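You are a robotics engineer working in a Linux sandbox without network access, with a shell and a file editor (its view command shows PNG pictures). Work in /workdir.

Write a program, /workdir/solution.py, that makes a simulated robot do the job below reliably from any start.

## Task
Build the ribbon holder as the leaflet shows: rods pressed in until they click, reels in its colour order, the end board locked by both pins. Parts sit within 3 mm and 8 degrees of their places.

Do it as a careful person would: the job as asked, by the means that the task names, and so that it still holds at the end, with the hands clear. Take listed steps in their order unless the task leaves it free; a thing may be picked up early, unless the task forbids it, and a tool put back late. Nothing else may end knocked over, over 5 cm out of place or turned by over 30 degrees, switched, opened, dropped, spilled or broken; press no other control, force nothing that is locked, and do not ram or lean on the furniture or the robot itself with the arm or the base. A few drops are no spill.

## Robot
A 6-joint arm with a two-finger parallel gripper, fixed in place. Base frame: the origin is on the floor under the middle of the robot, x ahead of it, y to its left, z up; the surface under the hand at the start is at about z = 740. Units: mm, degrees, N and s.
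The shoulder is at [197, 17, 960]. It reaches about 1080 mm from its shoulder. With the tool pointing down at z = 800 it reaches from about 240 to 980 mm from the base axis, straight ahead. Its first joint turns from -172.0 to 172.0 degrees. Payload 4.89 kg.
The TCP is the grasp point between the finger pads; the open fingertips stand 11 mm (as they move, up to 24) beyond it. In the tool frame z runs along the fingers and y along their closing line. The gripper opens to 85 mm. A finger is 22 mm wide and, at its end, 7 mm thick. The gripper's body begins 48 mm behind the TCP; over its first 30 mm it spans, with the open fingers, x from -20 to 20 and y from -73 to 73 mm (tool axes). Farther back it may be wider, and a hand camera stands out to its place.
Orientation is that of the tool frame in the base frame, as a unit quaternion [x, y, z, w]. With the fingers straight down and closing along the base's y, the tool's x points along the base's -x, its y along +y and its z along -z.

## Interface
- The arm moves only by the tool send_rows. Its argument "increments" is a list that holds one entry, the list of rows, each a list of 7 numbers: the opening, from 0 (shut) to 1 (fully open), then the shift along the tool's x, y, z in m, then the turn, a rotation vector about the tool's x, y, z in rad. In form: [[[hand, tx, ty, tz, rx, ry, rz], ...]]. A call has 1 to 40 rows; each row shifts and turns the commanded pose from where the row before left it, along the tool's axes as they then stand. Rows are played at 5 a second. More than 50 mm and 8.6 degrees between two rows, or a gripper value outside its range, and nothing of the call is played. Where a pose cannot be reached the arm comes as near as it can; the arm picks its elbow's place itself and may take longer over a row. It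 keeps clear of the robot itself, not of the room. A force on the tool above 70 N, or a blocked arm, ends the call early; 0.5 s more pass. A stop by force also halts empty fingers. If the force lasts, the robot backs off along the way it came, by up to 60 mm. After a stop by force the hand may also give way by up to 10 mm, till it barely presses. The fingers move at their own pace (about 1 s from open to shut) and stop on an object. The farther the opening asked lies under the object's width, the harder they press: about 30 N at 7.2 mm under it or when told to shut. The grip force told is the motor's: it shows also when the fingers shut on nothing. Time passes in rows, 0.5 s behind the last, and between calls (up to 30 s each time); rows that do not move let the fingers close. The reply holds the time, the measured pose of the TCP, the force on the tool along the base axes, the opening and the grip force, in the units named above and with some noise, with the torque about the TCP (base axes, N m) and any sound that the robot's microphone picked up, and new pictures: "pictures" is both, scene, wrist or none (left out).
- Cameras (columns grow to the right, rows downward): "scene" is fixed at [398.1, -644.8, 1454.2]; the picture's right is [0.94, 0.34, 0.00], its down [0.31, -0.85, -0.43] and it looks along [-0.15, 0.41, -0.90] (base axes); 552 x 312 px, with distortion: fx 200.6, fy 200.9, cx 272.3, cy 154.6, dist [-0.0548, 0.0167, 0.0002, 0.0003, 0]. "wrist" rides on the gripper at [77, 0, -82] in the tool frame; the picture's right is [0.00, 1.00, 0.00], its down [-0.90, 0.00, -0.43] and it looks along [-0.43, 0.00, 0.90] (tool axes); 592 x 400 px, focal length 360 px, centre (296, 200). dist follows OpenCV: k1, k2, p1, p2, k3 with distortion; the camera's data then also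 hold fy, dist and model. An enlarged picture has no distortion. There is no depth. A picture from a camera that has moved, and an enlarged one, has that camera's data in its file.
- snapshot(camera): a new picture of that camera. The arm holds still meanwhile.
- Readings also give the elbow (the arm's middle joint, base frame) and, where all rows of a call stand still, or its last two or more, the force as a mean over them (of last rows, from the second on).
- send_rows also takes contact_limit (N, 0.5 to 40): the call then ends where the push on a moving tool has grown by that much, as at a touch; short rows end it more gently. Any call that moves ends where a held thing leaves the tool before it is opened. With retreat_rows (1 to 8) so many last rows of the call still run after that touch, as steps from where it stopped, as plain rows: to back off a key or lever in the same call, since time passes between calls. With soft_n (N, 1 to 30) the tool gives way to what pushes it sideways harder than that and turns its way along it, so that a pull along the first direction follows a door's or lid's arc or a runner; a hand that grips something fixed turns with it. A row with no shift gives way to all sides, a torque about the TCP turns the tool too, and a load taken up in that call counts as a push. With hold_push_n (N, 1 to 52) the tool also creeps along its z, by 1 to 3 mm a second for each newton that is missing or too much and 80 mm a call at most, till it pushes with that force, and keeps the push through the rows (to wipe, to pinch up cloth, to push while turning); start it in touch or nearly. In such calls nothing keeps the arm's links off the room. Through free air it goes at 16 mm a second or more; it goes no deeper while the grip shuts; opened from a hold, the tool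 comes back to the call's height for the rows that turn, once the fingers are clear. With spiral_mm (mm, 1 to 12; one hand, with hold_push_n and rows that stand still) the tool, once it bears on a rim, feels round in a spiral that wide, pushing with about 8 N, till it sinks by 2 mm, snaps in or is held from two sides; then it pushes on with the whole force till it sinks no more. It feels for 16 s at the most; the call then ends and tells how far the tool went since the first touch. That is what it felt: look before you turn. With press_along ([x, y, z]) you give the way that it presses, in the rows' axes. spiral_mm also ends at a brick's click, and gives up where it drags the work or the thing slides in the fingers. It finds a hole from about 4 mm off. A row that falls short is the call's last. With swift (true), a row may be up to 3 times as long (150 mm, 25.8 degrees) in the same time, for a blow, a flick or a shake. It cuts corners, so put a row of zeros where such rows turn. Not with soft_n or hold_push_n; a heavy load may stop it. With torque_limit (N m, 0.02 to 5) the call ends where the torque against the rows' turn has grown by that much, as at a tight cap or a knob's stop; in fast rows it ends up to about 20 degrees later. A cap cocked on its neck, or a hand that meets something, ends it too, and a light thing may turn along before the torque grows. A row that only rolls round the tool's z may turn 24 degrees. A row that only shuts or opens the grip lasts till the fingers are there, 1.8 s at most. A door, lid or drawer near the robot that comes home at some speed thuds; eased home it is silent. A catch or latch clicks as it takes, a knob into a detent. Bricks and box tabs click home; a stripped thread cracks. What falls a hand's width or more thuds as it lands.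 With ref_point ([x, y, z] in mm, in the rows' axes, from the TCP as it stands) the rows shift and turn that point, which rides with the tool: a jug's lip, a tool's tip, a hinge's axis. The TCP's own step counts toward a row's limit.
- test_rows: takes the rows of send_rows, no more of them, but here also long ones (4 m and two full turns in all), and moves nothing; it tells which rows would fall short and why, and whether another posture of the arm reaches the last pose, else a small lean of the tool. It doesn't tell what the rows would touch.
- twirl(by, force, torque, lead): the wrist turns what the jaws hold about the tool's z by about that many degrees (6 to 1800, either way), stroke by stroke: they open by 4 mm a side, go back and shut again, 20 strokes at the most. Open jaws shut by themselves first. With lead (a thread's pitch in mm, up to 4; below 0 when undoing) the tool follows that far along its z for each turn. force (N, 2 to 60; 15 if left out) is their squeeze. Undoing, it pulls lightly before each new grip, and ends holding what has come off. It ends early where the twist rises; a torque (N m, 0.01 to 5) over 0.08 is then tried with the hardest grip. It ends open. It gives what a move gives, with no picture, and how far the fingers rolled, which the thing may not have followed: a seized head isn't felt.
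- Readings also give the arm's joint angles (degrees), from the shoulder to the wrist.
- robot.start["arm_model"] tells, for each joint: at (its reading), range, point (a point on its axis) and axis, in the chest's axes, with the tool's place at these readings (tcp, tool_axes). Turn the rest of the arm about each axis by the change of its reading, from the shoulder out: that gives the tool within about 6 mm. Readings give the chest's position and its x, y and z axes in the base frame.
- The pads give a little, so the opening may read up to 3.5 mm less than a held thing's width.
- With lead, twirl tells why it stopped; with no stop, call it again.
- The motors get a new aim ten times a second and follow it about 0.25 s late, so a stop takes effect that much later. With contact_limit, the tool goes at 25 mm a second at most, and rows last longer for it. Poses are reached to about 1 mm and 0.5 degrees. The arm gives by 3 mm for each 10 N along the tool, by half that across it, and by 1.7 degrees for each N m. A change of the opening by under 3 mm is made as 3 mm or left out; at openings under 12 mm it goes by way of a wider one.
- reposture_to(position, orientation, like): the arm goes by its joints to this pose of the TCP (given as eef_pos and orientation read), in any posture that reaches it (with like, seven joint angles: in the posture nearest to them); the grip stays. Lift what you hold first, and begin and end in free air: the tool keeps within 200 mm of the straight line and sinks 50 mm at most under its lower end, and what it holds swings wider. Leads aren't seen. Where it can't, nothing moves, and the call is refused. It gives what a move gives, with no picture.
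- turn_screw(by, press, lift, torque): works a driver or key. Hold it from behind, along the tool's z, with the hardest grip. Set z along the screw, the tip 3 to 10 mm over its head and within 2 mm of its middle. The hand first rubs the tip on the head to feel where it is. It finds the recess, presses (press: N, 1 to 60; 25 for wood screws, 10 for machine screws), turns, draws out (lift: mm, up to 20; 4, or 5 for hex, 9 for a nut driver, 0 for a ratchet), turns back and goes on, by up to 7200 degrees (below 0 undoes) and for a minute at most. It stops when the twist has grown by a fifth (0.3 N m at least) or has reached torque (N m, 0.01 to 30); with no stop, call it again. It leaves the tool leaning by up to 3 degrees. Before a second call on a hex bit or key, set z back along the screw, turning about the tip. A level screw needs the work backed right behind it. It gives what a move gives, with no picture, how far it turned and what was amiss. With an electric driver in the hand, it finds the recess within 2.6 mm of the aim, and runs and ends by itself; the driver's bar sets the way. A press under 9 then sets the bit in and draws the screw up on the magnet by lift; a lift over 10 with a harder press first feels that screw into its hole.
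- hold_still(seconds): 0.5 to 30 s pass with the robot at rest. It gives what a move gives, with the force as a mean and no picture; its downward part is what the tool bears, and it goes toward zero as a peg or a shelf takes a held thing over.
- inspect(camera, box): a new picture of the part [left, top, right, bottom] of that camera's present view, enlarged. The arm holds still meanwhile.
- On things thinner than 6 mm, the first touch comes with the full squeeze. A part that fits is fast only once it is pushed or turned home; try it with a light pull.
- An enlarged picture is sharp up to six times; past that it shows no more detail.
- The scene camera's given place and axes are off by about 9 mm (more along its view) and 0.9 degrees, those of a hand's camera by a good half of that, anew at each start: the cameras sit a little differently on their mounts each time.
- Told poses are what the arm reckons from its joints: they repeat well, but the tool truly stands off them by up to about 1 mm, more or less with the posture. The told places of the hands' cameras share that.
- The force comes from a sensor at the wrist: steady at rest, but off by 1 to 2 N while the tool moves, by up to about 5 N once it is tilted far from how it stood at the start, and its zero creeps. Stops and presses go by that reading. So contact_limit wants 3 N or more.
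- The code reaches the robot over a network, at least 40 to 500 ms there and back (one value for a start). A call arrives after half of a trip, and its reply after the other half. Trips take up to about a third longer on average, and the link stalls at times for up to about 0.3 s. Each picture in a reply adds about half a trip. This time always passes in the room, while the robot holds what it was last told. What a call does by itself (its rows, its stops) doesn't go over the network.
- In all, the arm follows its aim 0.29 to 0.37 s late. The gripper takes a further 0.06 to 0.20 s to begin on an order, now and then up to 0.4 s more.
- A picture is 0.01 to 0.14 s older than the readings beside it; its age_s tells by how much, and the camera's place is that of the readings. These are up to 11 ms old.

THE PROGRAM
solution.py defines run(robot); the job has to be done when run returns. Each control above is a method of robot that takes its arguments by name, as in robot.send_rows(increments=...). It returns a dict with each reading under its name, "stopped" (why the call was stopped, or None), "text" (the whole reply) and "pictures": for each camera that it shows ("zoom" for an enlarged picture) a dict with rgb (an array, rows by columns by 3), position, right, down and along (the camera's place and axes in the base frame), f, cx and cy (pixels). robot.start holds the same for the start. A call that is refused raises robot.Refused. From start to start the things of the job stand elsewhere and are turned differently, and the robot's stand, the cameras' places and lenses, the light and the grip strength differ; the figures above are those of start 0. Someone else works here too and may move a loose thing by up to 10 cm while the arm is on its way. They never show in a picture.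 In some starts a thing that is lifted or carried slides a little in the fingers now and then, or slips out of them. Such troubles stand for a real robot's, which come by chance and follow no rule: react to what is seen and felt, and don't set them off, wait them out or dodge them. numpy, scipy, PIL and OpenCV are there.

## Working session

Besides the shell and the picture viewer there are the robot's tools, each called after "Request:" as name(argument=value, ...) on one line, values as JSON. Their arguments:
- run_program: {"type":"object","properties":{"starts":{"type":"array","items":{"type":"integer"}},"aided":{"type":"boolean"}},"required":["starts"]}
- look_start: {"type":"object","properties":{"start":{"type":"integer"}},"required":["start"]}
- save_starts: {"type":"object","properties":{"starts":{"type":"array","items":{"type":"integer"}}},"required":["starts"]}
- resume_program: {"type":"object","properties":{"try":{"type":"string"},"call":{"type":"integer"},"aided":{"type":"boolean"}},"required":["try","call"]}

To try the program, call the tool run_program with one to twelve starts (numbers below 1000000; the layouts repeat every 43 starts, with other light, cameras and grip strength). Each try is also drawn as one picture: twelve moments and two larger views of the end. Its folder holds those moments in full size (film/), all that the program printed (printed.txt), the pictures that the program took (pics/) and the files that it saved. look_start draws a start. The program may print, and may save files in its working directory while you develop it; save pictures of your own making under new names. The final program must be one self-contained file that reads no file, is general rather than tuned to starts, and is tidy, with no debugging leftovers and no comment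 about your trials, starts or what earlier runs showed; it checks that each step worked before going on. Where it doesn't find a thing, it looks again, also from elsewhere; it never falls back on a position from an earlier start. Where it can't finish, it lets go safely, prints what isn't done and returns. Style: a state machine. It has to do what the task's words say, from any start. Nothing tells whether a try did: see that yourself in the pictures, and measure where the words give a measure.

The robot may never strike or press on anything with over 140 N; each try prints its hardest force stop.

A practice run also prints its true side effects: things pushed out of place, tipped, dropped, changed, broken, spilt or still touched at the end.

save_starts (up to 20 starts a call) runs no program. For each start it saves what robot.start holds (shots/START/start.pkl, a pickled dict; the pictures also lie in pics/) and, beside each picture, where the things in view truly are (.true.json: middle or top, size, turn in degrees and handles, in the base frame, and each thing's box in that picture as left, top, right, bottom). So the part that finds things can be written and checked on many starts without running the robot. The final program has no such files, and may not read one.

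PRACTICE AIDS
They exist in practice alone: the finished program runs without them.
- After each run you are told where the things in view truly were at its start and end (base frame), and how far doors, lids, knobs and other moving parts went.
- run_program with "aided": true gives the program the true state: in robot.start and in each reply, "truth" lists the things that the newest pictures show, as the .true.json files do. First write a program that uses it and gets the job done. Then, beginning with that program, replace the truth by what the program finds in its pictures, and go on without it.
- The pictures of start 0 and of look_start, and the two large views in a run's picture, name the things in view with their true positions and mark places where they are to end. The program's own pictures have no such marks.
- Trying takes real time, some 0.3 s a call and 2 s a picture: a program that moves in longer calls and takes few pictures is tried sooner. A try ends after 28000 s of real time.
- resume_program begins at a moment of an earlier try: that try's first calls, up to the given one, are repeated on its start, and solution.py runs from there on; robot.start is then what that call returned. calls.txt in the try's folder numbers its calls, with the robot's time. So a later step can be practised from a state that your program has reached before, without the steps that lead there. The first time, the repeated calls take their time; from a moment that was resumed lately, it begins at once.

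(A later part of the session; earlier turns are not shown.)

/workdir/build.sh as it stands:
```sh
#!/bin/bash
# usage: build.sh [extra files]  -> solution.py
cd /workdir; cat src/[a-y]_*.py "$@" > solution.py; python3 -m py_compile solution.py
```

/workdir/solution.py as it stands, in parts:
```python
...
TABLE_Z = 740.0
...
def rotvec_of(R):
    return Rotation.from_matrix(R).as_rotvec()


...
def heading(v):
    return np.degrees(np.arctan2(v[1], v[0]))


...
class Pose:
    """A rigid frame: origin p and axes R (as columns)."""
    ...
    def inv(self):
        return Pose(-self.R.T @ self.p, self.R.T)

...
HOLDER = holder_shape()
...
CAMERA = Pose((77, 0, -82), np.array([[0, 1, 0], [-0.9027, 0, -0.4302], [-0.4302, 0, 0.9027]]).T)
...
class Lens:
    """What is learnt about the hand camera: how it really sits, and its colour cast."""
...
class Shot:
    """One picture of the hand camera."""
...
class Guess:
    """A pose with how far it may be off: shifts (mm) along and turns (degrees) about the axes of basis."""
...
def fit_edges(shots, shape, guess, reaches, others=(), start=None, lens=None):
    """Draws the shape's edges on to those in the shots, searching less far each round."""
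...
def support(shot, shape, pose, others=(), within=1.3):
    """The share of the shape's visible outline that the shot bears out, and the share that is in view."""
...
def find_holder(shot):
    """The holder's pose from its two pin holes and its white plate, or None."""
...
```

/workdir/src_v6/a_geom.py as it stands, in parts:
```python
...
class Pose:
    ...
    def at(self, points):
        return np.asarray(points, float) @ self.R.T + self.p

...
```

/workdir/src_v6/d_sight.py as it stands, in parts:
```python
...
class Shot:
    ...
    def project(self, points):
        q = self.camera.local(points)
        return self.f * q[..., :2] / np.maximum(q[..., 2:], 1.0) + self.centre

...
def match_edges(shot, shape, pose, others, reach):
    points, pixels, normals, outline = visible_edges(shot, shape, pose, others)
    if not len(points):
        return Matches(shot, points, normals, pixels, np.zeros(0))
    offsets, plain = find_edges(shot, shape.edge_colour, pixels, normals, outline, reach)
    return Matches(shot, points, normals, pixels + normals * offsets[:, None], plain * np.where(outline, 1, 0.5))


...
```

View /workdir/tmp/seq1.png

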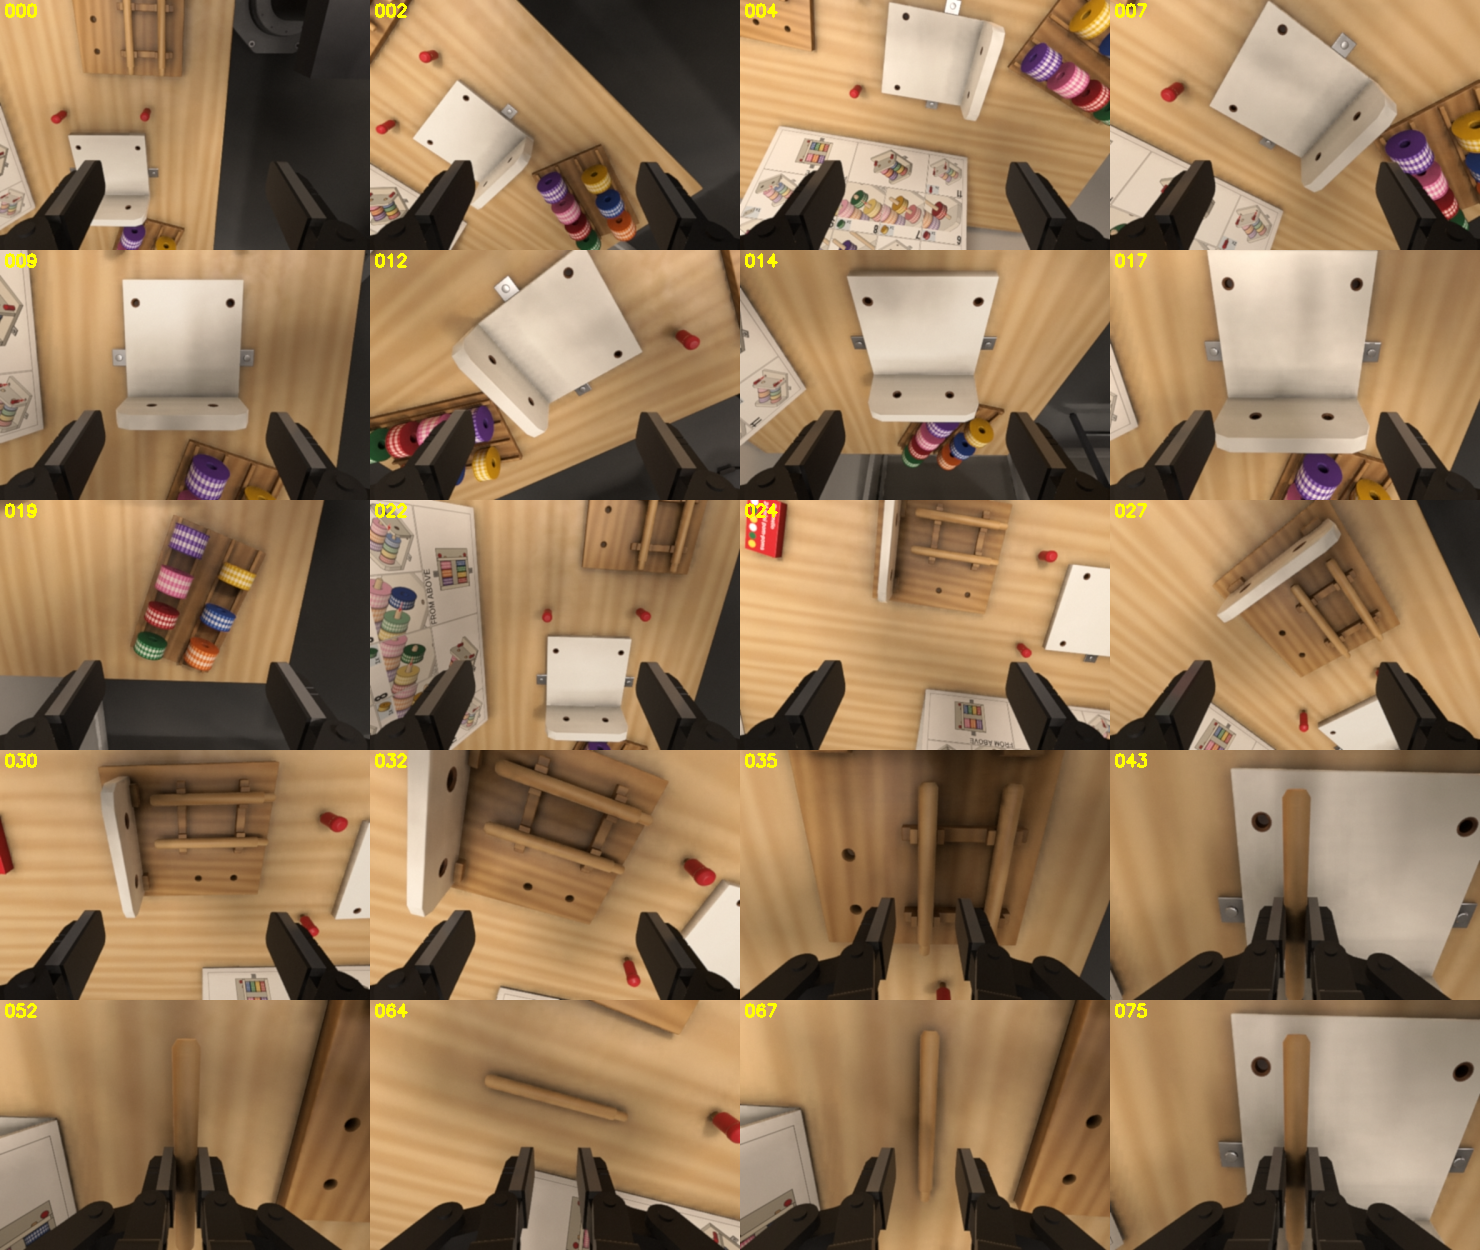

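```bash
cd /workdir && cat > tmp/cal.py <<'E'
import sys, glob, os, json, cv2, numpy as np
sys.path.insert(0,'/workdir')
import solution as S
from solution import *
np.set_printoptions(suppress=True, linewidth=200, precision=2)
def load(d, n, lens, opening=85):
    f=f'{d}/pics/{n:03d}_wrist'
    j=json.load(open(f+'.json')); j['rgb']=cv2.imread(f+'.png')[:,:,::-1]
    U,_,V=np.linalg.svd(np.array([j[k] for k in ('right','down','along')],float).T)
    cam=Pose(j['position'],U@V)
    return j,cam
def shots_of(d, lens, count=7):
    ns=sorted(int(os.path.basename(f).split('_')[0]) for f in glob.glob(d+'/pics/*_wrist.png'))[1:1+count]
    out=[]
    for n in ns:
        j,cam=load(d,n,lens)
        tool=cam*CAMERA.inv()
        out.append(Shot(j,tool,85,lens))
    return out
if __name__=='__main__':
    d=sys.argv[1]
    lens=Lens(); shots=shots_of(d,lens)
    h=find_holder(shots[0]); print('first',h.p,heading(h.R[:,0]))
    h=Pose((*h.p[:2],TABLE_Z),h.R)
    guess=Guess(h,(15,15,1),(0.1,0.1,3))
    pose=h
    for reach in (16,12,9,6,4,3,2,2, 6,4,3,2,6,4,3,2):
        pose=fit_edges(shots[1:],HOLDER,guess,(reach,),start=pose,lens=lens)
        print(reach,pose.p,round(heading(pose.R[:,0]),2),lens.mount.p,np.degrees(rotvec_of(lens.mount.R)),np.array([support(s,HOLDER,pose)[0] for s in shots]))
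E
python3 tmp/cal.py runs/037_start770173; python3 tmp/cal.py runs/037_start70457
```

```text
first [ 447.22 -573.33  738.86] 179.5087222256272
16 [ 448.4  -577.98  740.78] 179.88 [-1.43  3.06 -0.53] [ 0.02 -0.14 -0.43] [0.69 0.92 0.88 0.86 0.86 0.7  0.87]
12 [ 448.44 -577.86  740.82] -179.96 [-1.5   3.25 -0.29] [ 0.04 -0.09 -0.61] [0.69 0.91 0.9  0.87 0.88 0.69 0.91]
9 [ 448.43 -577.71  740.7 ] -179.83 [-1.73  3.26 -0.14] [ 0.04 -0.03 -0.73] [0.7  0.91 0.89 0.88 0.9  0.68 0.93]
6 [ 448.41 -577.54  740.7 ] -179.66 [-1.99  3.17 -0.15] [ 0.03  0.04 -0.88] [0.59 0.9  0.87 0.88 0.91 0.68 0.93]
4 [ 448.39 -577.45  740.69] -179.57 [-2.09  3.12 -0.16] [ 0.02  0.07 -0.96] [0.4  0.9  0.88 0.89 0.9  0.69 0.94]
3 [ 448.38 -577.36  740.67] -179.5 [-2.13  3.1  -0.14] [ 0.02  0.08 -1.01] [0.3  0.89 0.86 0.88 0.9  0.7  0.94]
2 [ 448.35 -577.27  740.61] -179.42 [-2.25  3.05 -0.1 ] [ 0.02  0.12 -1.09] [0.29 0.89 0.88 0.89 0.91 0.7  0.93]
2 [ 448.35 -577.22  740.61] -179.39 [-2.33  3.02 -0.1 ] [ 0.01  0.14 -1.11] [0.29 0.9  0.84 0.88 0.92 0.71 0.92]
6 [ 448.42 -577.52  740.69] -179.65 [-1.89  3.23 -0.13] [ 0.04  0.02 -0.89] [0.59 0.88 0.89 0.9  0.91 0.68 0.94]
4 [ 448.39 -577.39  740.69] -179.53 [-2.11  3.16 -0.14] [ 0.03  0.08 -0.99] [0.33 0.9  0.86 0.88 0.89 0.7  0.94]
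3 [ 448.38 -577.36  740.67] -179.51 [-2.1   3.13 -0.13] [ 0.02  0.08 -1.01] [0.32 0.9  0.86 0.89 0.92 0.69 0.94]
2 [ 448.36 -577.27  740.61] -179.43 [-2.26  3.1  -0.07] [ 0.02  0.12 -1.08] [0.29 0.9  0.86 0.89 0.91 0.69 0.93]
6 [ 448.41 -577.5   740.68] -179.63 [-1.92  3.19 -0.13] [ 0.03  0.03 -0.9 ] [0.57 0.89 0.88 0.9  0.91 0.69 0.91]
4 [ 448.39 -577.41  740.68] -179.55 [-2.04  3.14 -0.14] [ 0.02  0.06 -0.98] [0.36 0.89 0.87 0.89 0.9  0.68 0.95]
3 [ 448.38 -577.35  740.67] -179.5 [-2.1   3.15 -0.12] [ 0.03  0.08 -1.02] [0.31 0.9  0.88 0.89 0.91 0.7  0.93]
2 [ 448.36 -577.27  740.62] -179.43 [-2.24  3.05 -0.09] [ 0.01  0.12 -1.08] [0.3  0.89 0.86 0.89 0.92 0.69 0.94]
first [ 497.42 -522.74  750.53] -179.46902617037273
16 [ 499.28 -525.19  740.82] -179.77 [-1.7   2.29  8.93] [0.31 0.27 0.38] [0.84 0.96 0.99 0.97 0.98 0.85 0.97]
12 [ 499.3  -525.32  740.83] -179.8 [-1.88  2.55  9.08] [0.35 0.29 0.41] [0.88 0.96 0.99 0.98 0.99 0.87 0.97]
9 [ 499.32 -525.38  740.84] -179.85 [-1.89  2.64  9.13] [0.36 0.28 0.47] [0.91 0.96 0.99 0.98 0.98 0.87 0.97]
6 [ 499.35 -525.46  740.84] -179.91 [-1.91  2.73  9.21] [0.37 0.27 0.52] [0.91 0.96 0.99 0.98 0.98 0.86 0.97]
4 [ 499.37 -525.49  740.79] -179.93 [-1.91  2.75  9.33] [0.38 0.27 0.55] [0.92 0.96 0.99 0.98 0.98 0.85 0.97]
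3 [ 499.39 -525.54  740.8 ] -179.97 [-1.86  2.77  9.35] [0.38 0.25 0.6 ] [0.92 0.96 0.99 0.98 0.98 0.85 0.97]
2 [ 499.41 -525.55  740.78] -179.98 [-1.88  2.7   9.41] [0.37 0.25 0.61] [0.92 0.96 0.99 0.97 0.97 0.86 0.97]
2 [ 499.41 -525.56  740.78] -179.99 [-1.86  2.72  9.42] [0.38 0.25 0.62] [0.93 0.96 0.99 0.98 0.98 0.85 0.97]
6 [ 499.35 -525.46  740.83] -179.91 [-1.86  2.73  9.22] [0.37 0.27 0.53] [0.92 0.96 0.99 0.98 0.98 0.86 0.97]
4 [ 499.37 -525.49  740.79] -179.93 [-1.9   2.74  9.33] [0.38 0.27 0.56] [0.92 0.96 0.99 0.98 0.98 0.85 0.97]
3 [ 499.39 -525.54  740.8 ] -179.97 [-1.88  2.76  9.35] [0.38 0.25 0.6 ] [0.93 0.96 0.99 0.98 0.98 0.85 0.97]
2 [ 499.41 -525.55  740.78] -179.98 [-1.86  2.74  9.42] [0.38 0.25 0.62] [0.93 0.96 0.99 0.98 0.98 0.86 0.97]
6 [ 499.35 -525.46  740.82] -179.92 [-1.84  2.73  9.22] [0.37 0.26 0.53] [0.91 0.96 0.99 0.98 0.98 0.86 0.97]
4 [ 499.37 -525.51  740.78] -179.94 [-1.89  2.74  9.33] [0.38 0.26 0.57] [0.92 0.96 0.99 0.98 0.98 0.85 0.97]
3 [ 499.39 -525.53  740.8 ] -179.96 [-1.9   2.73  9.34] [0.37 0.26 0.59] [0.92 0.96 0.99 0.98 0.98 0.85 0.97]
2 [ 499.41 -525.55  740.78] -179.98 [-1.86  2.72  9.42] [0.38 0.24 0.61] [0.93 0.96 0.99 0.98 0.98 0.86 0.97]
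```

```bash
cd /workdir && cat > tmp/cal2.py <<'E'
import sys; sys.path.insert(0,'/workdir/tmp')
from cal import *
from scipy.optimize import least_squares
def calib(shots, use, lens, h):
    guess=Guess(h,(15,15,1),(0.1,0.1,3))
    return fit_edges([shots[k] for k in use],HOLDER,guess,(16,12,9,6,4,3,2,2),lens=lens)
for d in sys.argv[1:]:
    print(d, [json.load(open(f))['age_s'] for f in sorted(glob.glob(d+'/pics/0[01]?_wrist.json'))[1:8]], json.load(open(d+'/pics/002_wrist.json'))['f'])
    for drop in [(0,)]+[(0,k) for k in range(1,7)]+[()]:
        lens=Lens(); shots=shots_of(d,lens)
        h=find_holder(shots[0]); h=Pose((*h.p[:2],TABLE_Z),h.R)
        pose=calib(shots,[k for k in range(7) if k not in drop],lens,h)
        print(drop,pose.p,round(heading(pose.R[:,0]),2),lens.mount.p,np.degrees(rotvec_of(lens.mount.R)),np.array([support(s,HOLDER,pose,within=0.6)[0] for s in shots]))
E
python3 tmp/cal2.py runs/037_start770173 runs/037_start70457
```

```text
runs/037_start770173 [0.09, 0.089, 0.09, 0.095, 0.09, 0.108, 0.1] 359.7
(0,) [ 448.35 -577.22  740.61] -179.39 [-2.33  3.02 -0.1 ] [ 0.01  0.14 -1.11] [0.19 0.75 0.63 0.56 0.61 0.49 0.64]
(0, 1) [ 448.43 -576.99  740.71] -179.15 [-1.98  2.8  -0.17] [-0.05  0.1  -1.4 ] [0.09 0.58 0.65 0.59 0.55 0.52 0.67]
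(0, 2) [ 448.15 -576.77  740.54] -178.99 [-2.59  2.39 -0.29] [-0.07  0.26 -1.51] [0.15 0.77 0.57 0.67 0.62 0.49 0.63]
(0, 3) [ 448.35 -577.8   740.09] -179.99 [-1.23  3.16  0.35] [ 0.1  -0.16 -0.55] [0.56 0.77 0.65 0.33 0.58 0.52 0.65]
(0, 4) [ 448.4  -577.29  740.68] -179.41 [-2.45  3.22 -0.02] [ 0.03  0.15 -1.06] [0.19 0.77 0.62 0.58 0.55 0.46 0.65]
(0, 5) [ 448.41 -577.4   740.76] -179.47 [-2.56  3.04 -0.26] [-0.01  0.17 -1.04] [0.19 0.75 0.63 0.59 0.54 0.42 0.64]
(0, 6) [ 448.4  -576.93  740.64] -179.21 [-3.06  3.59 -0.1 ] [ 0.1   0.3  -1.25] [0.18 0.77 0.61 0.6  0.61 0.52 0.58]
() [ 448.38 -577.88  740.65] 179.99 [-1.28  3.45 -0.07] [ 0.08 -0.15 -0.59] [0.56 0.74 0.61 0.49 0.6  0.49 0.64]
runs/037_start70457 [0.111, 0.108, 0.124, 0.119, 0.101, 0.126, 0.109] 359.7
(0,) [ 499.41 -525.56  740.78] -179.99 [-1.86  2.72  9.42] [0.38 0.25 0.62] [0.68 0.84 0.91 0.87 0.8  0.71 0.84]
(0, 1) [ 499.44 -525.39  740.81] -179.82 [-1.76  2.85  9.43] [0.4  0.25 0.43] [0.56 0.77 0.91 0.85 0.8  0.7  0.83]
(0, 2) [ 499.29 -525.29  740.75] -179.77 [-1.94  2.49  9.36] [0.35 0.3  0.41] [0.38 0.85 0.85 0.85 0.81 0.71 0.83]
(0, 3) [ 499.39 -525.68  740.51] 179.89 [-1.65  2.62  9.65] [0.38 0.18 0.73] [0.7  0.84 0.91 0.74 0.82 0.7  0.85]
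(0, 4) [ 499.48 -525.48  740.76] -179.91 [-2.05  2.73  9.4 ] [0.37 0.29 0.56] [0.6  0.85 0.91 0.85 0.79 0.72 0.82]
(0, 5) [ 499.4  -525.58  740.87] 179.99 [-1.84  2.71  9.31] [0.37 0.24 0.63] [0.67 0.84 0.91 0.85 0.81 0.7  0.83]
(0, 6) [ 499.42 -525.55  740.7 ] 179.99 [-1.82  3.05  9.38] [0.43 0.24 0.63] [0.69 0.84 0.92 0.88 0.8  0.67 0.8 ]
() [ 499.42 -525.63  740.76] 179.96 [-1.92  2.85  9.46] [0.4  0.25 0.67] [0.69 0.85 0.91 0.87 0.82 0.71 0.84]
```

```bash
cd /workdir && cat > tmp/cal3.py <<'E'
import sys; sys.path.insert(0,'/workdir/tmp')
from cal import *
d=sys.argv[1]
lens=Lens(); shots=shots_of(d,lens)
h=find_holder(shots[0]); h=Pose((*h.p[:2],TABLE_Z),h.R)
pose=fit_edges(shots[1:],HOLDER,Guess(h,(15,15,1),(0.1,0.1,3)),(16,12,9,6,4,3,2,2),lens=lens)
ims=[]
ns=sorted(glob.glob(d+'/pics/0[01]?_wrist.png'))[1:8]
for s,f in list(zip(shots,ns))[1:]:
    px=s.project(pose.at(HOLDER.corners)); c=(px.min(0)+px.max(0))/2; r=(px.max(0)-px.min(0)).max()/2+10; k=250/r
    M=np.array([[k,0,250-k*c[0]],[0,k,250-k*c[1]]])
    im=cv2.warpAffine(cv2.imread(f),M,(500,500),flags=cv2.INTER_CUBIC)
    m=match_edges(s,HOLDER,pose,(),3)
    p=s.project(pose.at(m.points))
    for a,t,w in zip(p,m.targets,m.weights):
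        A=M@np.r_[a,1]; B=A+(t-a)*12
        cv2.line(im,tuple(np.round(A).astype(int)),tuple(np.round(B).astype(int)),(0,0,255) if w>0.4 else (255,200,0),1); cv2.circle(im,tuple(np.round(A).astype(int)),1,(0,160,0),-1)
    ims.append(im)
cv2.imwrite('tmp/cal3.png',np.vstack([np.hstack(ims[:3]),np.hstack(ims[3:])]))
E
python3 tmp/cal3.py runs/037_start770173
```

```text
(no output)
```

View /workdir/tmp/cal3.png

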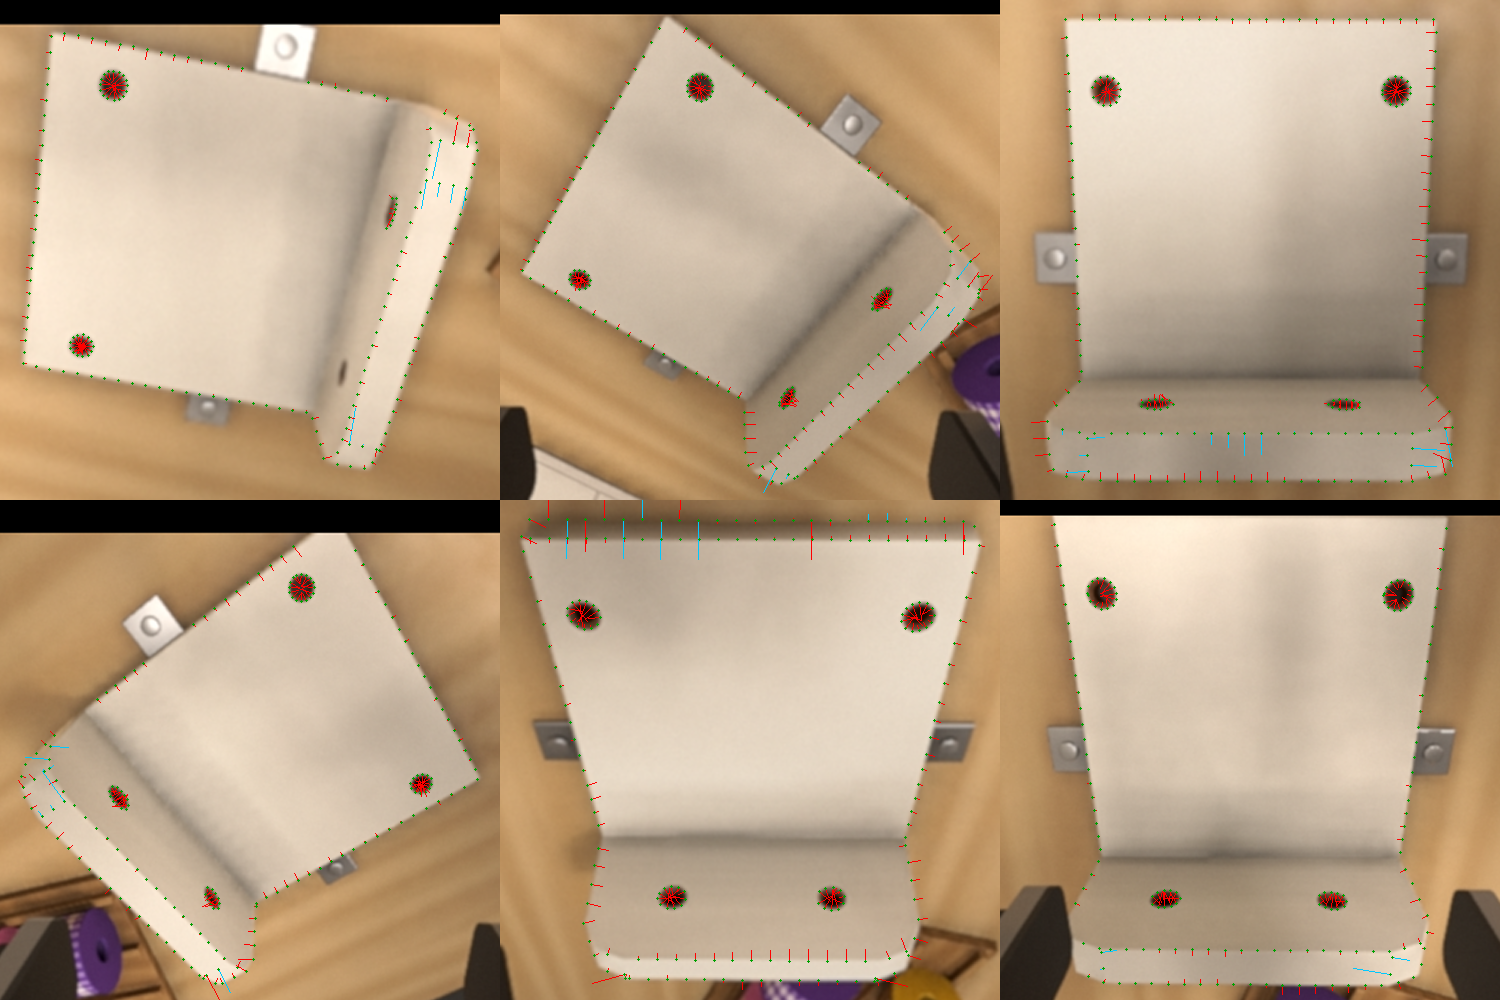

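```bash
cd /workdir && cp solution.py solution_037_clean.py && cat > tmp/cap.py <<'E'

MOST_TRIES = 3
E
./build.sh tmp/tail.py tmp/cap.py && tail -3 solution.py
```

```text
        say('cpu', time.process_time())

MOST_TRIES = 3
```

Request:
run_program(starts=[770173], aided=true)

```text
start 770173: the program ran to its end; ended at 640 s after 342 calls; force stops 0; side effects: none; picture: runs/038_start770173/film.png
truly, at the start (base frame, mm): locking pin middle [241.0, -489.0, 761.0], turned -150.0 degrees; locking pin middle [248.0, -654.0, 761.0], turned -146.0 degrees; end board middle [-2.0, -504.0, 791.0], turned 178.0 degrees; red ribbon reel middle [672.0, -581.0, 776.0], turned 63.0 degrees; yellow ribbon reel middle [605.0, -464.0, 776.0], turned 63.0 degrees; green ribbon reel middle [729.0, -601.0, 776.0], turned 63.0 degrees; blue ribbon reel middle [673.0, -488.0, 776.0], turned 63.0 degrees; purple ribbon reel middle [557.0, -541.0, 776.0], turned 63.0 degrees; orange ribbon reel middle [741.0, -512.0, 776.0], turned 63.0 degrees; pink ribbon reel middle [616.0, -562.0, 776.0], turned 63.0 degrees; holder rod middle [98.0, -453.0, 771.0], turned -4.0 degrees; holder rod middle [96.0, -505.0, 771.0], turned -4.0 degrees; rod rest middle [70.0, -506.0, 755.0], turned 178.0 degrees
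truly, at the end (base frame, mm): locking pin middle [322.0, -513.0, 764.0], turned -151.0 degrees; locking pin middle [322.0, -637.0, 764.0], turned -147.0 degrees; end board middle [339.0, -575.0, 790.0], turned -180.0 degrees; red ribbon reel middle [436.0, -537.0, 791.0], turned -89.0 degrees; yellow ribbon reel middle [409.0, -537.0, 791.0], turned -90.0 degrees; green ribbon reel middle [383.0, -537.0, 791.0], turned -89.0 degrees; blue ribbon reel middle [358.0, -537.0, 791.0], turned -88.0 degrees; purple ribbon reel middle [431.0, -613.0, 791.0], turned -83.0 degrees; orange ribbon reel middle [396.0, -613.0, 791.0], turned -82.0 degrees; pink ribbon reel middle [362.0, -613.0, 791.0], turned 89.0 degrees; holder rod middle [393.0, -537.0, 792.0], turned -86.0 degrees; holder rod middle [393.0, -613.0, 792.0], turned -82.0 degrees; rod rest middle [69.0, -508.0, 755.0], turned 178.0 degrees; ribbon holder leaflet middle [289.0, -874.0, 873.0], turned 179.0 degrees; reel cradle middle [658.0, -530.0, 748.0], turned 161.0 degrees
The ribbon holder is built.
```

```bash
cd /workdir && cut -c1-210 runs/038_start770173/trace.txt | grep -v -E "^\[.*(next_step|locate|approach|let_go)" | head -150
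```

```text
[0s c0] seek_holder 
[3s c2] calibrate 
[21s c14] survey 
     discover reel purple None 
     discover reel orange (array([-295.3,  -59.9,   28.3]), 1, array([ 54.3, -18.3,   0.5])) 
     discover reel pink None 
     discover reel red (array([-225.4,   10.2,   27.8]), 1, array([ 54. , -19.2,   0.4])) 
     discover reel yellow (array([-158.2, -110.9,   37.4]), 2, array([ 54.3, -18.3,   0.5])) 
     discover reel green (array([-282.9,   30.5,   28.2]), 2, array([ 54. , -19.1,   0.4])) 
     discover reel blue (array([-225.3,  -85.8,   37.1]), 2, array([ 53.6, -20.3,   0.4])) 
     discover board white (array([451.4, -76.1,  56.6]), 1, array([57.3, -2. ,  0.3])) 
     discover pin red (array([199.4,  77.1,  17.7]), 2, array([-0.3,  0.1, 57.3])) 
     discover pin red (array([207.6, -90. ,  20.4]), 2, array([-0.2,  0.1, 57.3])) 
[33s c20] study_rest 
     confirm True board [451.2 -75.7  54. ] moved [2.7 0.1] axis [57.3 -2.   0.2] true-est [-1.8 -1.4 -0. ] tilt 0
     confirm True board [451.3 -75.4  53.9] moved [0.2 0.3] axis [57.3 -2.1  0.6] true-est [-1.9 -1.6  0. ] tilt 0
     rest (array([379.7, -72.9,   2.5]), -2) [(array([-26.7,  -2.1,  29.9]), 2), (array([-26.2, -54.2,  30.6]), 2)]
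     confirm True rod [353.1 -73.9  33.3] moved [1.1 0.2] axis [57.3 -2.3  0.4] true-est [-1.5 -1.1  0. ] tilt 90
     confirm True rod [352.2 -73.1  33.3] moved [1.2 0.2] axis [57.3 -2.1  0.4] true-est [-0.6 -1.9 -0. ] tilt 90
     grasp mounts 12 34 tcp [353.  -73.1  49.4] z [  0.1  -0.  -10. ] y [ -0.4 -10.    0. ]
[49s c28] take far rod
     rows 10 lim 5 tcp [353.3 -73.5  48.9] off None F [-0.   0.   0.8] w 34.3  []
     rows 6 lim 20 tcp [353.2 -73.2  71.2] off None F [ 0.2  0.3 -0.2] w 11.7  []
[58s c32] carry far rod
     measure 0.97 shift [ 0.2 -1.3  1.2] turn [ 0.  -0.4 -0.7] holder [ 0.6  0.1 -0.2] w 11.7 true-est [-0.9 -2.6  1.3] tilt 90
[68s c37] fit_rod far rod
     rows 6 lim 11 tcp [63.2 37.2 68.7] off [6.2 0.5 0.1] F [0.5 0.3 0. ] w 11.7  []
     rows 7 lim 24 tcp [55.3 37.2 68.1] off [-1.5  0.3 -0.5] F [20.5 -2.2 -0.6] w 11.7  ['heard: snap']
[78s c42] check far rod
     proud 0.4 true-est [ 0.1 -1.9  0.1] tilt 90
     confirm True rod [ 350.4 -124.6   33.4] moved [1.7 0.1] axis [57.3 -1.9  0.4] true-est [-1.3 -1.5 -0. ] tilt 90
     confirm True rod [ 349.5 -124.1   33.4] moved [1.  0.1] axis [57.3 -2.   0.4] true-est [-0.5 -2.  -0. ] tilt 90
     grasp mounts 12 34 tcp [ 350.4 -124.1   49.4] z [  0.1  -0.  -10. ] y [ -0.4 -10.    0. ]
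[88s c48] take near rod
     rows 10 lim 5 tcp [ 350.9 -123.2   49.6] off None F [0.2 0.1 0.3] w 34.3  []
     rows 6 lim 20 tcp [ 350.6 -123.7   71.2] off [ 293.4 -161.8    3.1] F [ 0.1  0.3 -0.5] w 11.7  []
[96s c52] carry near rod
     measure 0.94 shift [ 0.1 -1.2  0.4] turn [ 0.  -0.2 -0.7] holder [-0.3  0.1  0.2] w 11.7 true-est [-0.9 -1.9  0.5] tilt 90
[107s c57] fit_rod near rod
     rows 6 lim 11 tcp [ 62.7 -38.8  69.2] off [6.5 0.4 0.4] F [ 0.8  0.4 -0.3] w 11.7  []
     rows 7 lim 24 tcp [ 53.7 -38.9  68.7] off [-2.2  0.3 -0.1] F [20.1 -0.8  0.5] w 11.7  ['heard: snap']
[116s c62] check near rod
     proud -0.8 true-est [-0.7 -1.9  0.3] tilt 90
[118s c64] sweep purple reel
[121s c66] search purple reel
     discover reel purple (array([-108.4,  -32.6,   36.4]), 3, array([ 54. , -19.1,  -0.1])) true-est [-0.6 -1.6 -1.2] tilt 90
     confirm True reel [-108.8  -32.3   35.1] moved [1.3 0.3] axis [ 54.  -19.2   0.2] true-est [-0.3 -2.   0.1] tilt 90
     confirm True reel [-108.7  -32.2   34.9] moved [0.3 0.4] axis [ 54.1 -18.9   0.5] true-est [-0.3 -2.1  0.3] tilt 90
     grasp mounts 54 70 tcp [-101.6  -34.7   42.7] z [-3.5  1.2 -9.3] y [-3.3 -9.4 -0. ]
[145s c76] take purple reel
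     rows 10 lim 5 tcp [-101.4  -34.6   43.1] off None F [ 0.2 -0.1 -0.1] w 70.5  []
     rows 6 lim 20 tcp [-101.6  -34.    64.9] off [-164.2    6.6    4.4] F [-0.1 -0.6 -1.1] w 53.6  []
[154s c80] carry purple reel
     measure 0.67 shift [-0.7 -0.8  0.5] turn [-0.1  0.9 -0.6] holder [-0.3 -1.1 -0.2] w 53.6 true-est [ 0.4 -1.1  0.5] tilt 90
[165s c85] fit_reel purple reel
     rows 33 lim 8 tcp [26.4 37.8 60.2] off [ 0.5  0.4 -0. ] F [ 3.   3.1 -4.6] w 53.6  []
     rows 2 lim 8 tcp [25.5 37.8 60.4] off [-0.4  0.4  0.2] F [ 1.3  0.5 -4.2] w 53.6  []
[178s c90] check purple reel
     proud -0.0 true-est [ 0.3 -1.5 -1.1] tilt 90
     confirm True reel [-292.7  -58.5   34. ] moved [6.5 0.6] axis [ 54.1 -18.9   0.3] true-est [-0.6 -2.8  0.1] tilt 90
     confirm True reel [-293.   -58.3   34. ] moved [0.3 0.2] axis [ 54.1 -19.    0.4] true-est [-0.4 -3.   0.1] tilt 90
     grasp mounts 54 70 tcp [-288.2  -60.    41.8] z [-3.5  1.2 -9.3] y [-3.3 -9.4  0. ]
[187s c96] take orange reel
     rows 10 lim 5 tcp [-287.9  -60.    42.1] off None F [-0.2 -0.4 -0.1] w 69.9  []
     rows 6 lim 20 tcp [-287.   -60.6   64.3] off [-309.   -95.4    3.9] F [-0.1 -0.6 -0.7] w 53.6  []
[196s c100] carry orange reel
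     measure 0.73 shift [-0.7 -1.1  0.6] turn [-0.1  0.5 -0.4] holder [-0.3 -0.8 -0.4] w 53.6 true-est [ 0.1 -2.2  0.5] tilt 91
[208s c105] fit_reel orange reel
     rows 25 lim 8 tcp [57.1 37.9 59.8] off [-1.1  0.3 -0.7] F [ 1.1 -0.4 -1.5] w 53.6  []
     rows 2 lim 8 tcp [58.4 38.1 60. ] off [ 0.2  0.5 -0.4] F [ 0.7 -0.4 -1.2] w 53.6  []
[220s c110] check orange reel
     proud 0.9 true-est [ 0.3 -1.9 -0.9] tilt 90
[222s c112] sweep pink reel
[225s c114] search pink reel
     discover reel pink (array([-168.1,  -11.2,   35.2]), 3, array([ 54.3, -18.2,   0.4])) true-est [ 0.3 -1.5 -0.4] tilt 90
     confirm True reel [-167.3  -10.5   35. ] moved [1.1 1.1] axis [ 54.  -19.2   0.5] true-est [-0.5 -2.2 -0.2] tilt 90
     confirm True reel [-167.8  -10.3   35.3] moved [0.6 0. ] axis [ 54.  -19.2   0.5] true-est [ 0.  -2.3 -0.5] tilt 90
     grasp mounts 54 70 tcp [-163.1  -12.    43.1] z [-3.5  1.2 -9.3] y [-3.3 -9.4 -0. ]
[248s c124] take pink reel
     rows 10 lim 5 tcp [-162.9  -11.4   43.6] off None F [-0.5 -0.5 -0.1] w 69.9  []
     rows 6 lim 20 tcp [-162.8  -11.3   65.5] off [-219.6  -46.4    5.4] F [-0.4 -0.6 -1. ] w 53.6  []
[257s c128] carry pink reel
     measure 0.74 shift [-0.4 -1.2  1. ] turn [-0.2  0.4 -0.4] holder [-0.2 -0.6 -0.1] w 53.6 true-est [-0.3 -2.3  0.4] tilt 90
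[267s c133] fit_reel pink reel
     rows 16 lim 8 tcp [92.2 38.5 60.8] off [-0.8  0.7 -0.4] F [ 1.  -0.5 -1.4] w 53.6  []
     rows 2 lim 8 tcp [93.6 38.2 60.6] off [ 0.5  0.5 -0.6] F [ 1.1 -0.2 -1.1] w 53.6  []
[278s c138] check pink reel
     proud 1.8 true-est [ 1.3 -2.3 -0.6] tilt 90
     confirm True reel [-223.2   10.2   34.4] moved [6.9 0.3] axis [ 54.  -19.1   0.7] true-est [-0.4 -2.2 -0. ] tilt 90
     confirm True reel [-223.2   10.    34.4] moved [0.1 0.1] axis [ 54.  -19.    0.6] true-est [-0.4 -2.1 -0. ] tilt 90
     grasp mounts 54 70 tcp [-216.1    7.5   42.2] z [-3.4  1.2 -9.3] y [-3.3 -9.4  0. ]
[286s c144] take red reel
     rows 10 lim 5 tcp [-216.1    7.1   43. ] off None F [ 0.  -0.3 -0.6] w 69.9  []
     rows 6 lim 20 tcp [-216.1    7.6   64.8] off [-310.6  -26.7    4.2] F [-0.4 -0.5 -0.8] w 53.6  []
[294s c148] carry red reel
     measure 0.73 shift [-0.2 -1.   0.7] turn [-0.1  0.6 -0.3] holder [-1.1 -0.5  0.7] w 53.6 true-est [ 0.5 -2.2  0.7] tilt 91
[305s c153] fit_reel red reel
     rows 33 lim 8 tcp [ 20.8 -40.5  61.5] off [ 0.6  0.6 -0. ] F [ 1.8  1.3 -3.5] w 53.6  []
     rows 2 lim 8 tcp [ 20.3 -40.6  61.3] off [ 0.   0.5 -0.2] F [ 2.5  2.8 -3.9] w 53.6  []
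[319s c158] check red reel
     proud -0.6 true-est [-1.2 -1.5 -1. ] tilt 90
     confirm True reel [-157.3 -107.8   35.2] moved [4. 1.] axis [ 54.  -19.3   0.5] true-est [-0.5 -2.  -0.1] tilt 90
     confirm True reel [-157.4 -107.8   34.9] moved [0.3 0.3] axis [ 54.  -19.    0.4] true-est [-0.4 -1.9  0.1] tilt 90
     grasp mounts 54 70 tcp [-152.6 -109.5   42.8] z [-3.5  1.2 -9.3] y [-3.3 -9.4  0. ]
[327s c164] take yellow reel
     rows 10 lim 5 tcp [-153.2 -109.7   43.2] off None F [-0.1 -0.5 -0.3] w 69.9  []
     rows 6 lim 20 tcp [-153.2 -109.6   65.1] off [-169.7  -69.5    4. ] F [-0.5 -0.3 -1.2] w 53.6  []
[336s c168] carry yellow reel
     measure 0.7 shift [-0.5 -1.   0.7] turn [ 0.   1.4 -0.1] holder [-1.1 -0.4  0.7] w 53.6 true-est [-0.1 -2.5  0.6] tilt 91
[346s c173] fit_reel yellow reel
     rows 27 lim 8 tcp [ 43.7 -40.5  60.6] off [-0.2  0.3 -0.5] F [-0.5 -0.5 -1.2] w 53.6  []
[357s c177] check yellow reel
     proud -0.3 true-est [-0.5 -1.8 -0.8] tilt 90
     confirm True reel [-283.    33.1   25. ] moved [4.1 0.3] axis [ 54.1 -18.9   0.1] true-est [ 3.6 -4.6  9. ] tilt 90
     confirm True reel [-279.3   30.8   33.7] moved [9.8 0.2] axis [ 54.  -19.1   0.2] true-est [-0.1 -2.2  0.3] tilt 90
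     confirm True reel [-279.2   30.5   33.6] moved [0.2 0.1] axis [ 54.  -19.1   0.2] true-est [-0.2 -2.   0.4] tilt 90
     grasp mounts 54 70 tcp [-276.1   29.4   46.9] z [-1.   0.3 -9.9] y [-3.3 -9.4 -0. ]
[367s c184] take green reel
     rows 10 lim 5 tcp [-276.4   29.    47.2] off None F [-0.3 -0.2  0.3] w 69.9  []
     rows 6 lim 20 tcp [-276.9   29.4   69.1] off [-318.    68.5    2.7] F [-0.3  0.1 -0.4] w 53.6  []
[376s c188] carry green reel
     measure 0.7 shift [-0.4 -1.   0.7] turn [-0.1  0.6 -0.3] holder [-0.8 -0.5  0.5] w 53.6 true-est [-0.  -2.4  0.9] tilt 90
[388s c193] fit_reel green reel
     rows 20 lim 8 tcp [ 68.8 -42.   66.9] off [0.3 0.  0.4] F [ 1.4  2.  -3.5] w 53.6  []
     rows 2 lim 8 tcp [ 68.7 -41.8  67. ] off [0.2 0.2 0.5] F [ 0.   1.1 -3.2] w 53.6  []
[399s c198] check green reel
     proud -0.7 true-est [-0.8 -2.  -0.6] tilt 90
     confirm True reel [-225.   -83.1   34.5] moved [3.8 1.1] axis [ 54.  -19.2   0.3] true-est [-0.6 -2.   0.1] tilt 90
     confirm True reel [-225.1  -82.5   34.2] moved [0.6 0.1] axis [ 54.  -19.2   0.4] true-est [-0.5 -2.5  0.4] tilt 90
     grasp mounts 54 70 tcp [-220.3  -84.2   42. ] z [-3.5  1.2 -9.3] y [-3.4 -9.4 -0. ]
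[407s c204] take blue reel
     rows 10 lim 5 tcp [-220.5  -84.7   42.8] off None F [-0.4  0.  -0.2] w 70.5  []
     rows 6 lim 20 tcp [-220.5  -84.8   64.7] off [-290.   -45.2    3.3] F [ 0.  -0.2 -1.1] w 53.6  []
[415s c208] carry blue reel
     measure 0.7 shift [-0.7 -1.   0.4] turn [-0.1  0.8 -0.5] holder [-1.2 -0.2  0.4] w 53.6 true-est [-0.1 -1.8  0.5] tilt 90
[423s c211] fit_reel blue reel
     rows 14 lim 8 tcp [ 97.  -40.2  60.2] off [ 0.2  0.5 -0.8] F [ 0.1 -0.6 -0.7] w 53.6  []
[432s c215] check blue reel
     proud -0.3 true-est [-0.1 -2.3 -0.5] tilt 90
     refused row 9 (row 9: the arm would meet the robot's body; short by 6.0 mm and 1.0 degrees; no clear posture reaches the last pose from here; it does with the of 9
     refused row 11 (row 11: the arm would meet the robot's body; short by 6.0 mm and 1.0 degrees; no clear posture reaches the last pose from here; it does with t of 13
     refused row 20 (row 20: the arm would meet the robot's body; short by 6.0 mm and 0.0 degrees; no clear posture reaches the last pose from here; it does with t of 20
     refused row 8, 9, 10 (row 8: the arm would meet the robot's body; short by 8.0 mm and 1.0 degrees; no clear posture reaches the last pose from here; it does w of 10
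     refused row 10, 11, 12 (row 10: the arm would meet the robot's body; short by 11.0 mm and 1.0 degrees; no clear posture reaches the last pose from here; it do of 14
     refused row 17, 18, 19, 20 (row 17: the arm would meet the robot's body; short by 17.0 mm and 0.0 degrees; no clear posture reaches the last pose from here; i of 20
     confirm True board [451.8 -74.3  54. ] moved [1.2 0.2] axis [57.3 -2.2  0.4] true-est [-2.3 -1.7 -0. ] tilt 0
     refused row 30, 31, 32 (row 30: the arm would meet the robot's body; short by 17.0 mm and 0.0 degrees; another posture of the arm reaches the last pose) of 40
     refused row 30, 31, 32, 33 (row 30: the arm would meet the robot's body; short by 17.0 mm and 0.0 degrees; another posture of the arm reaches the last pose) of 40
     refused row 35, 36 (row 35: the arm would meet the robot's body; short by 14.0 mm and 2.0 degrees; another posture of the arm reaches the last pose) of 40
     refused row 7, 9 (row 7: the arm would meet the robot's body; short by 17.0 mm and 0.0 degrees; another posture of the arm reaches the last pose) of 18
```

```bash
cd /workdir && cut -c1-200 runs/038_start770173/trace.txt | grep -v -E "^\[.*(next_step|locate|approach|let_go)|refused" | sed -n '135,260p'
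```

```text
     measure 0.7 shift [-0.7 -1.   0.4] turn [-0.1  0.8 -0.5] holder [-1.2 -0.2  0.4] w 53.6 true-est [-0.1 -1.8  0.5] tilt 90
[423s c211] fit_reel blue reel
     rows 14 lim 8 tcp [ 97.  -40.2  60.2] off [ 0.2  0.5 -0.8] F [ 0.1 -0.6 -0.7] w 53.6  []
[432s c215] check blue reel
     proud -0.3 true-est [-0.1 -2.3 -0.5] tilt 90
     confirm True board [451.8 -74.3  54. ] moved [1.2 0.2] axis [57.3 -2.2  0.4] true-est [-2.3 -1.7 -0. ] tilt 0
     confirm True board [451.7 -75.   54.1] moved [0.7 0.1] axis [57.3 -2.2  0.4] true-est [-2.2 -1.  -0.1] tilt 0
     grasp mounts 12 30 tcp [451.9 -62.7  92.3] z [-0.1 -5.  -8.7] y [-10.    0.4  -0.1]
[455s c254] take end board
     rows 10 lim 5 tcp [451.9 -62.6  92.4] off None F [ 0.7  0.5 -0.9] w 29.9  []
     rows 6 lim 20 tcp [451.7 -62.5 113.7] off [360.6 -36.5  22.7] F [ 1.2  0.4 -1.9] w 12.0  []
[463s c258] carry end board
     measure 0.8 shift [ 0.6 -1.3  1.4] turn [-0.1 -0.5 -0.7] holder [-0.8 -2.1  0.2] w 12.0 true-est [-1.7 -0.3  0.4] tilt 1
[470s c261] fit_board end board
     rows 16 lim 4 tcp [135.   11.7  89.5] off [25.8  0.   0.1] F [ 1.3  0.9 -1. ] w 12.0 stopped in row 11: the force on the tool changed by as much as was ask []
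     rows 8 lim 10 tcp [109.   11.8  89.6] off [-0.2  0.   0. ] F [ 1.2  0.2 -1.1] w 12.0  []
[489s c271] check end board
     proud -2.3 true-est [-2.2 -2.5  0.6] tilt 0
     confirm True pin [203.   76.8  22.3] moved [5.8 0.6] axis [-0.2 -0.5 57.3] true-est [-1.8 -1.3 -0.3] tilt 0
     confirm True pin [201.9  75.7  22.4] moved [1.5 0.7] axis [-0.7  0.  57.3] true-est [-0.7 -0.2 -0.4] tilt 0
     grasp mounts 17 34 tcp [212.2  75.7  43.7] z [-3.  -0.  -9.5] y [ 0. 10. -0.]
[502s c277] take far pin
     rows 10 lim 5 tcp [212.1  75.7  43.6] off None F [-0.2 -0.6 -0.2] w 34.3  []
     rows 6 lim 20 tcp [212.1  75.4  65.9] off [91.1 77.7 -5.9] F [-0.2  0.  -0.9] w 17.7  []
[510s c281] carry far pin
     measure 0.62 shift [-0.2 -0.6 -0.2] turn [-0.5 -0.8 -0.2] holder [ 0.3 -0.4  0.1] w 17.7 true-est [-0.  -0.2 -0.2] tilt 1
[519s c286] fit_pin far pin
     rows 16 lim 8 tcp [137.6  63.2  57.2] off [-0.3  0.8 11.4] F [ 0.2 -0.8 -0.1] w 17.7 stopped in row 8: the force on the tool changed by as much as was aske []
     rows 3 lim 20 tcp [139.3  62.   60.9] off [ 1.3 -0.3 15.1] F [-0.1 -0.5 -1.2] w 17.7  []
     rows 16 lim 8 tcp [138.9  62.   56. ] off [ 1.  -0.4 10.2] F [ 0.3 -1.5 -0.7] w 17.7 stopped in row 9: the force on the tool changed by as much as was aske []
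     rows 4 lim 20 tcp [136.8  62.3  61.2] off [-1.2 -0.1 15.4] F [ 0.3 -0.7 -0.8] w 17.7  []
     rows 16 lim 8 tcp [137.3  62.2  56.5] off [-0.7 -0.2 10.7] F [ 0.5 -0.9  0. ] w 17.7 stopped in row 8: the force on the tool changed by as much as was aske []
     rows 3 lim 20 tcp [138.3  63.3  61.6] off [ 0.3  1.  15.8] F [-0.2 -0.8 -1. ] w 17.7  []
     rows 15 lim 8 tcp [138.7  63.4  57.3] off [ 0.8  1.  11.5] F [ 0.1 -0.4  0.1] w 17.7 stopped in row 7: the force on the tool changed by as much as was aske []
     rows 3 lim 20 tcp [138.3  61.1  61.4] off [ 0.3 -1.2 15.6] F [ 0.2 -0.4 -0.8] w 17.7  []
     rows 15 lim 8 tcp [138.6  60.7  46.8] off [ 0.6 -1.7  1. ] F [-0.4 -0.6 -0. ] w 17.7 stopped in row 14: the force on the tool changed by as much as was ask []
[544s c298] check far pin
     proud -2.2 true-est [ 0.  -2.7  0. ] tilt 0
     confirm True pin [207.9 -88.6  22.7] moved [2.7 0.5] axis [-0.2 -0.4 57.3] true-est [-1.4 -1.  -0.3] tilt 0
     confirm True pin [206.7 -89.4  22.7] moved [1.4 0.8] axis [-0.9  0.  57.3] true-est [-0.2 -0.2 -0.3] tilt 0
     grasp mounts 17 34 tcp [216.9 -89.4  44.1] z [-2.9 -0.  -9.6] y [ 0. 10. -0.]
[560s c304] take near pin
     rows 10 lim 5 tcp [216.8 -89.9  43.3] off None F [-0.1 -0.3 -0.5] w 34.1  []
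     rows 6 lim 20 tcp [216.7 -89.9  65.6] off [  79.6 -151.3   20.4] F [-0.2 -0.3 -1. ] w 17.7  []
[569s c308] carry near pin
     measure 0.71 shift [ 0.3 -0.8 -0.2] turn [-0.2 -0.3 -0.1] holder [-0.4  0.1 -0.1] w 17.7 true-est [-0.1 -0.6 -0.1] tilt 1
[577s c313] fit_pin near pin
     rows 16 lim 8 tcp [136.7 -60.2  56.4] off [-0.4  1.  11.9] F [-0.  -0.4  0.2] w 17.7 stopped in row 8: the force on the tool changed by as much as was aske []
     rows 3 lim 20 tcp [137.8 -60.5  60.2] off [ 0.7  0.7 15.7] F [-0.2 -0.2 -0.6] w 17.7  []
     rows 15 lim 8 tcp [138.1 -60.7  56.3] off [ 0.9  0.5 11.9] F [-0.  -0.4  0.3] w 17.7 stopped in row 7: the force on the tool changed by as much as was aske []
     rows 3 lim 20 tcp [135.7 -61.   60.4] off [-1.5 -0.  16. ] F [-0.1 -0.6 -0.9] w 17.7  []
     rows 16 lim 8 tcp [135.9 -61.2  55.9] off [-1.3 -0.1 11.5] F [-0.4 -0.3 -0.2] w 17.7 stopped in row 7: the force on the tool changed by as much as was aske []
     rows 3 lim 20 tcp [135.8 -59.9  60. ] off [-1.3  1.1 15.6] F [ 0.1 -0.5 -1.1] w 17.7  []
     rows 15 lim 8 tcp [137.1 -60.2  56.3] off [-0.1  0.9 11.9] F [-0.7 -0.5 -0.3] w 17.7 stopped in row 6: the force on the tool changed by as much as was aske []
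     rows 3 lim 20 tcp [136.9 -62.5  60.3] off [-0.3 -1.4 15.9] F [-0.5  0.1 -0.7] w 17.7  []
     rows 15 lim 8 tcp [136.8 -63.3  53.4] off [-0.4 -2.3  9. ] F [-0.  -0.8 -0.9] w 17.7 stopped in row 8: the force on the tool changed by as much as was aske []
[595s c322] back_off near pin
     rows 3 lim 20 tcp [136.6 -63.   60.8] off [-0.6 -1.9 16.4] F [-0.1 -0.4 -1.2] w 17.7  []
[597s c323] carry near pin
     measure 0.73 shift [ 0.2 -0.  -0.4] turn [-0.  -0.3  0. ] holder [-0.4 -0.7 -0.1] w 17.7 true-est [-0.  -0.7 -0.3] tilt 1
[604s c327] fit_pin near pin
     rows 15 lim 8 tcp [137.4 -61.8  55.2] off [ 0.2  0.1 11.1] F [ 0.5 -1.3  0.3] w 17.7 stopped in row 8: the force on the tool changed by as much as was aske []
     rows 3 lim 20 tcp [138.4 -61.2  60. ] off [ 1.3  0.7 15.9] F [-0.5 -0.5 -0.9] w 17.7  []
     rows 16 lim 8 tcp [138.5 -61.   56.3] off [ 1.3  0.9 12.2] F [-0.3 -0.6 -0.2] w 17.7 stopped in row 7: the force on the tool changed by as much as was aske []
     rows 3 lim 20 tcp [136.3 -61.2  59.6] off [-0.8  0.8 15.5] F [-0.1 -0.4 -1.1] w 17.7  []
     rows 15 lim 8 tcp [136.7 -62.1  55.1] off [-0.5 -0.2 11. ] F [ 0.2 -0.9  0. ] w 17.7 stopped in row 7: the force on the tool changed by as much as was aske []
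     rows 3 lim 20 tcp [137.5 -61.2  60.2] off [ 0.4  0.8 16.1] F [-0.3 -0.5 -1.2] w 17.7  []
     rows 15 lim 8 tcp [137.8 -60.8  56.3] off [ 0.5  1.1 12.3] F [-0.  -0.3  0. ] w 17.7 stopped in row 7: the force on the tool changed by as much as was aske []
     rows 3 lim 20 tcp [137.7 -63.   59.2] off [ 0.5 -1.1 15.2] F [-0.1 -0.2 -0.8] w 17.7  []
     rows 15 lim 8 tcp [137.2 -63.6  45.3] off [-0.1 -1.7  1.3] F [-0.6 -0.5 -0.2] w 17.7 stopped in row 12: the force on the tool changed by as much as was ask []
[629s c339] check near pin
     proud 0.3 true-est [-1.3 -2.7  0.3] tilt 0
[636s c341] finish 
     rows 13 lim 10 tcp [132.9 -62.4 201.8] off None F [-0.4  0.  -0.3] w 24.7  []
[640s c342] report 
cpu 30.415381697
```

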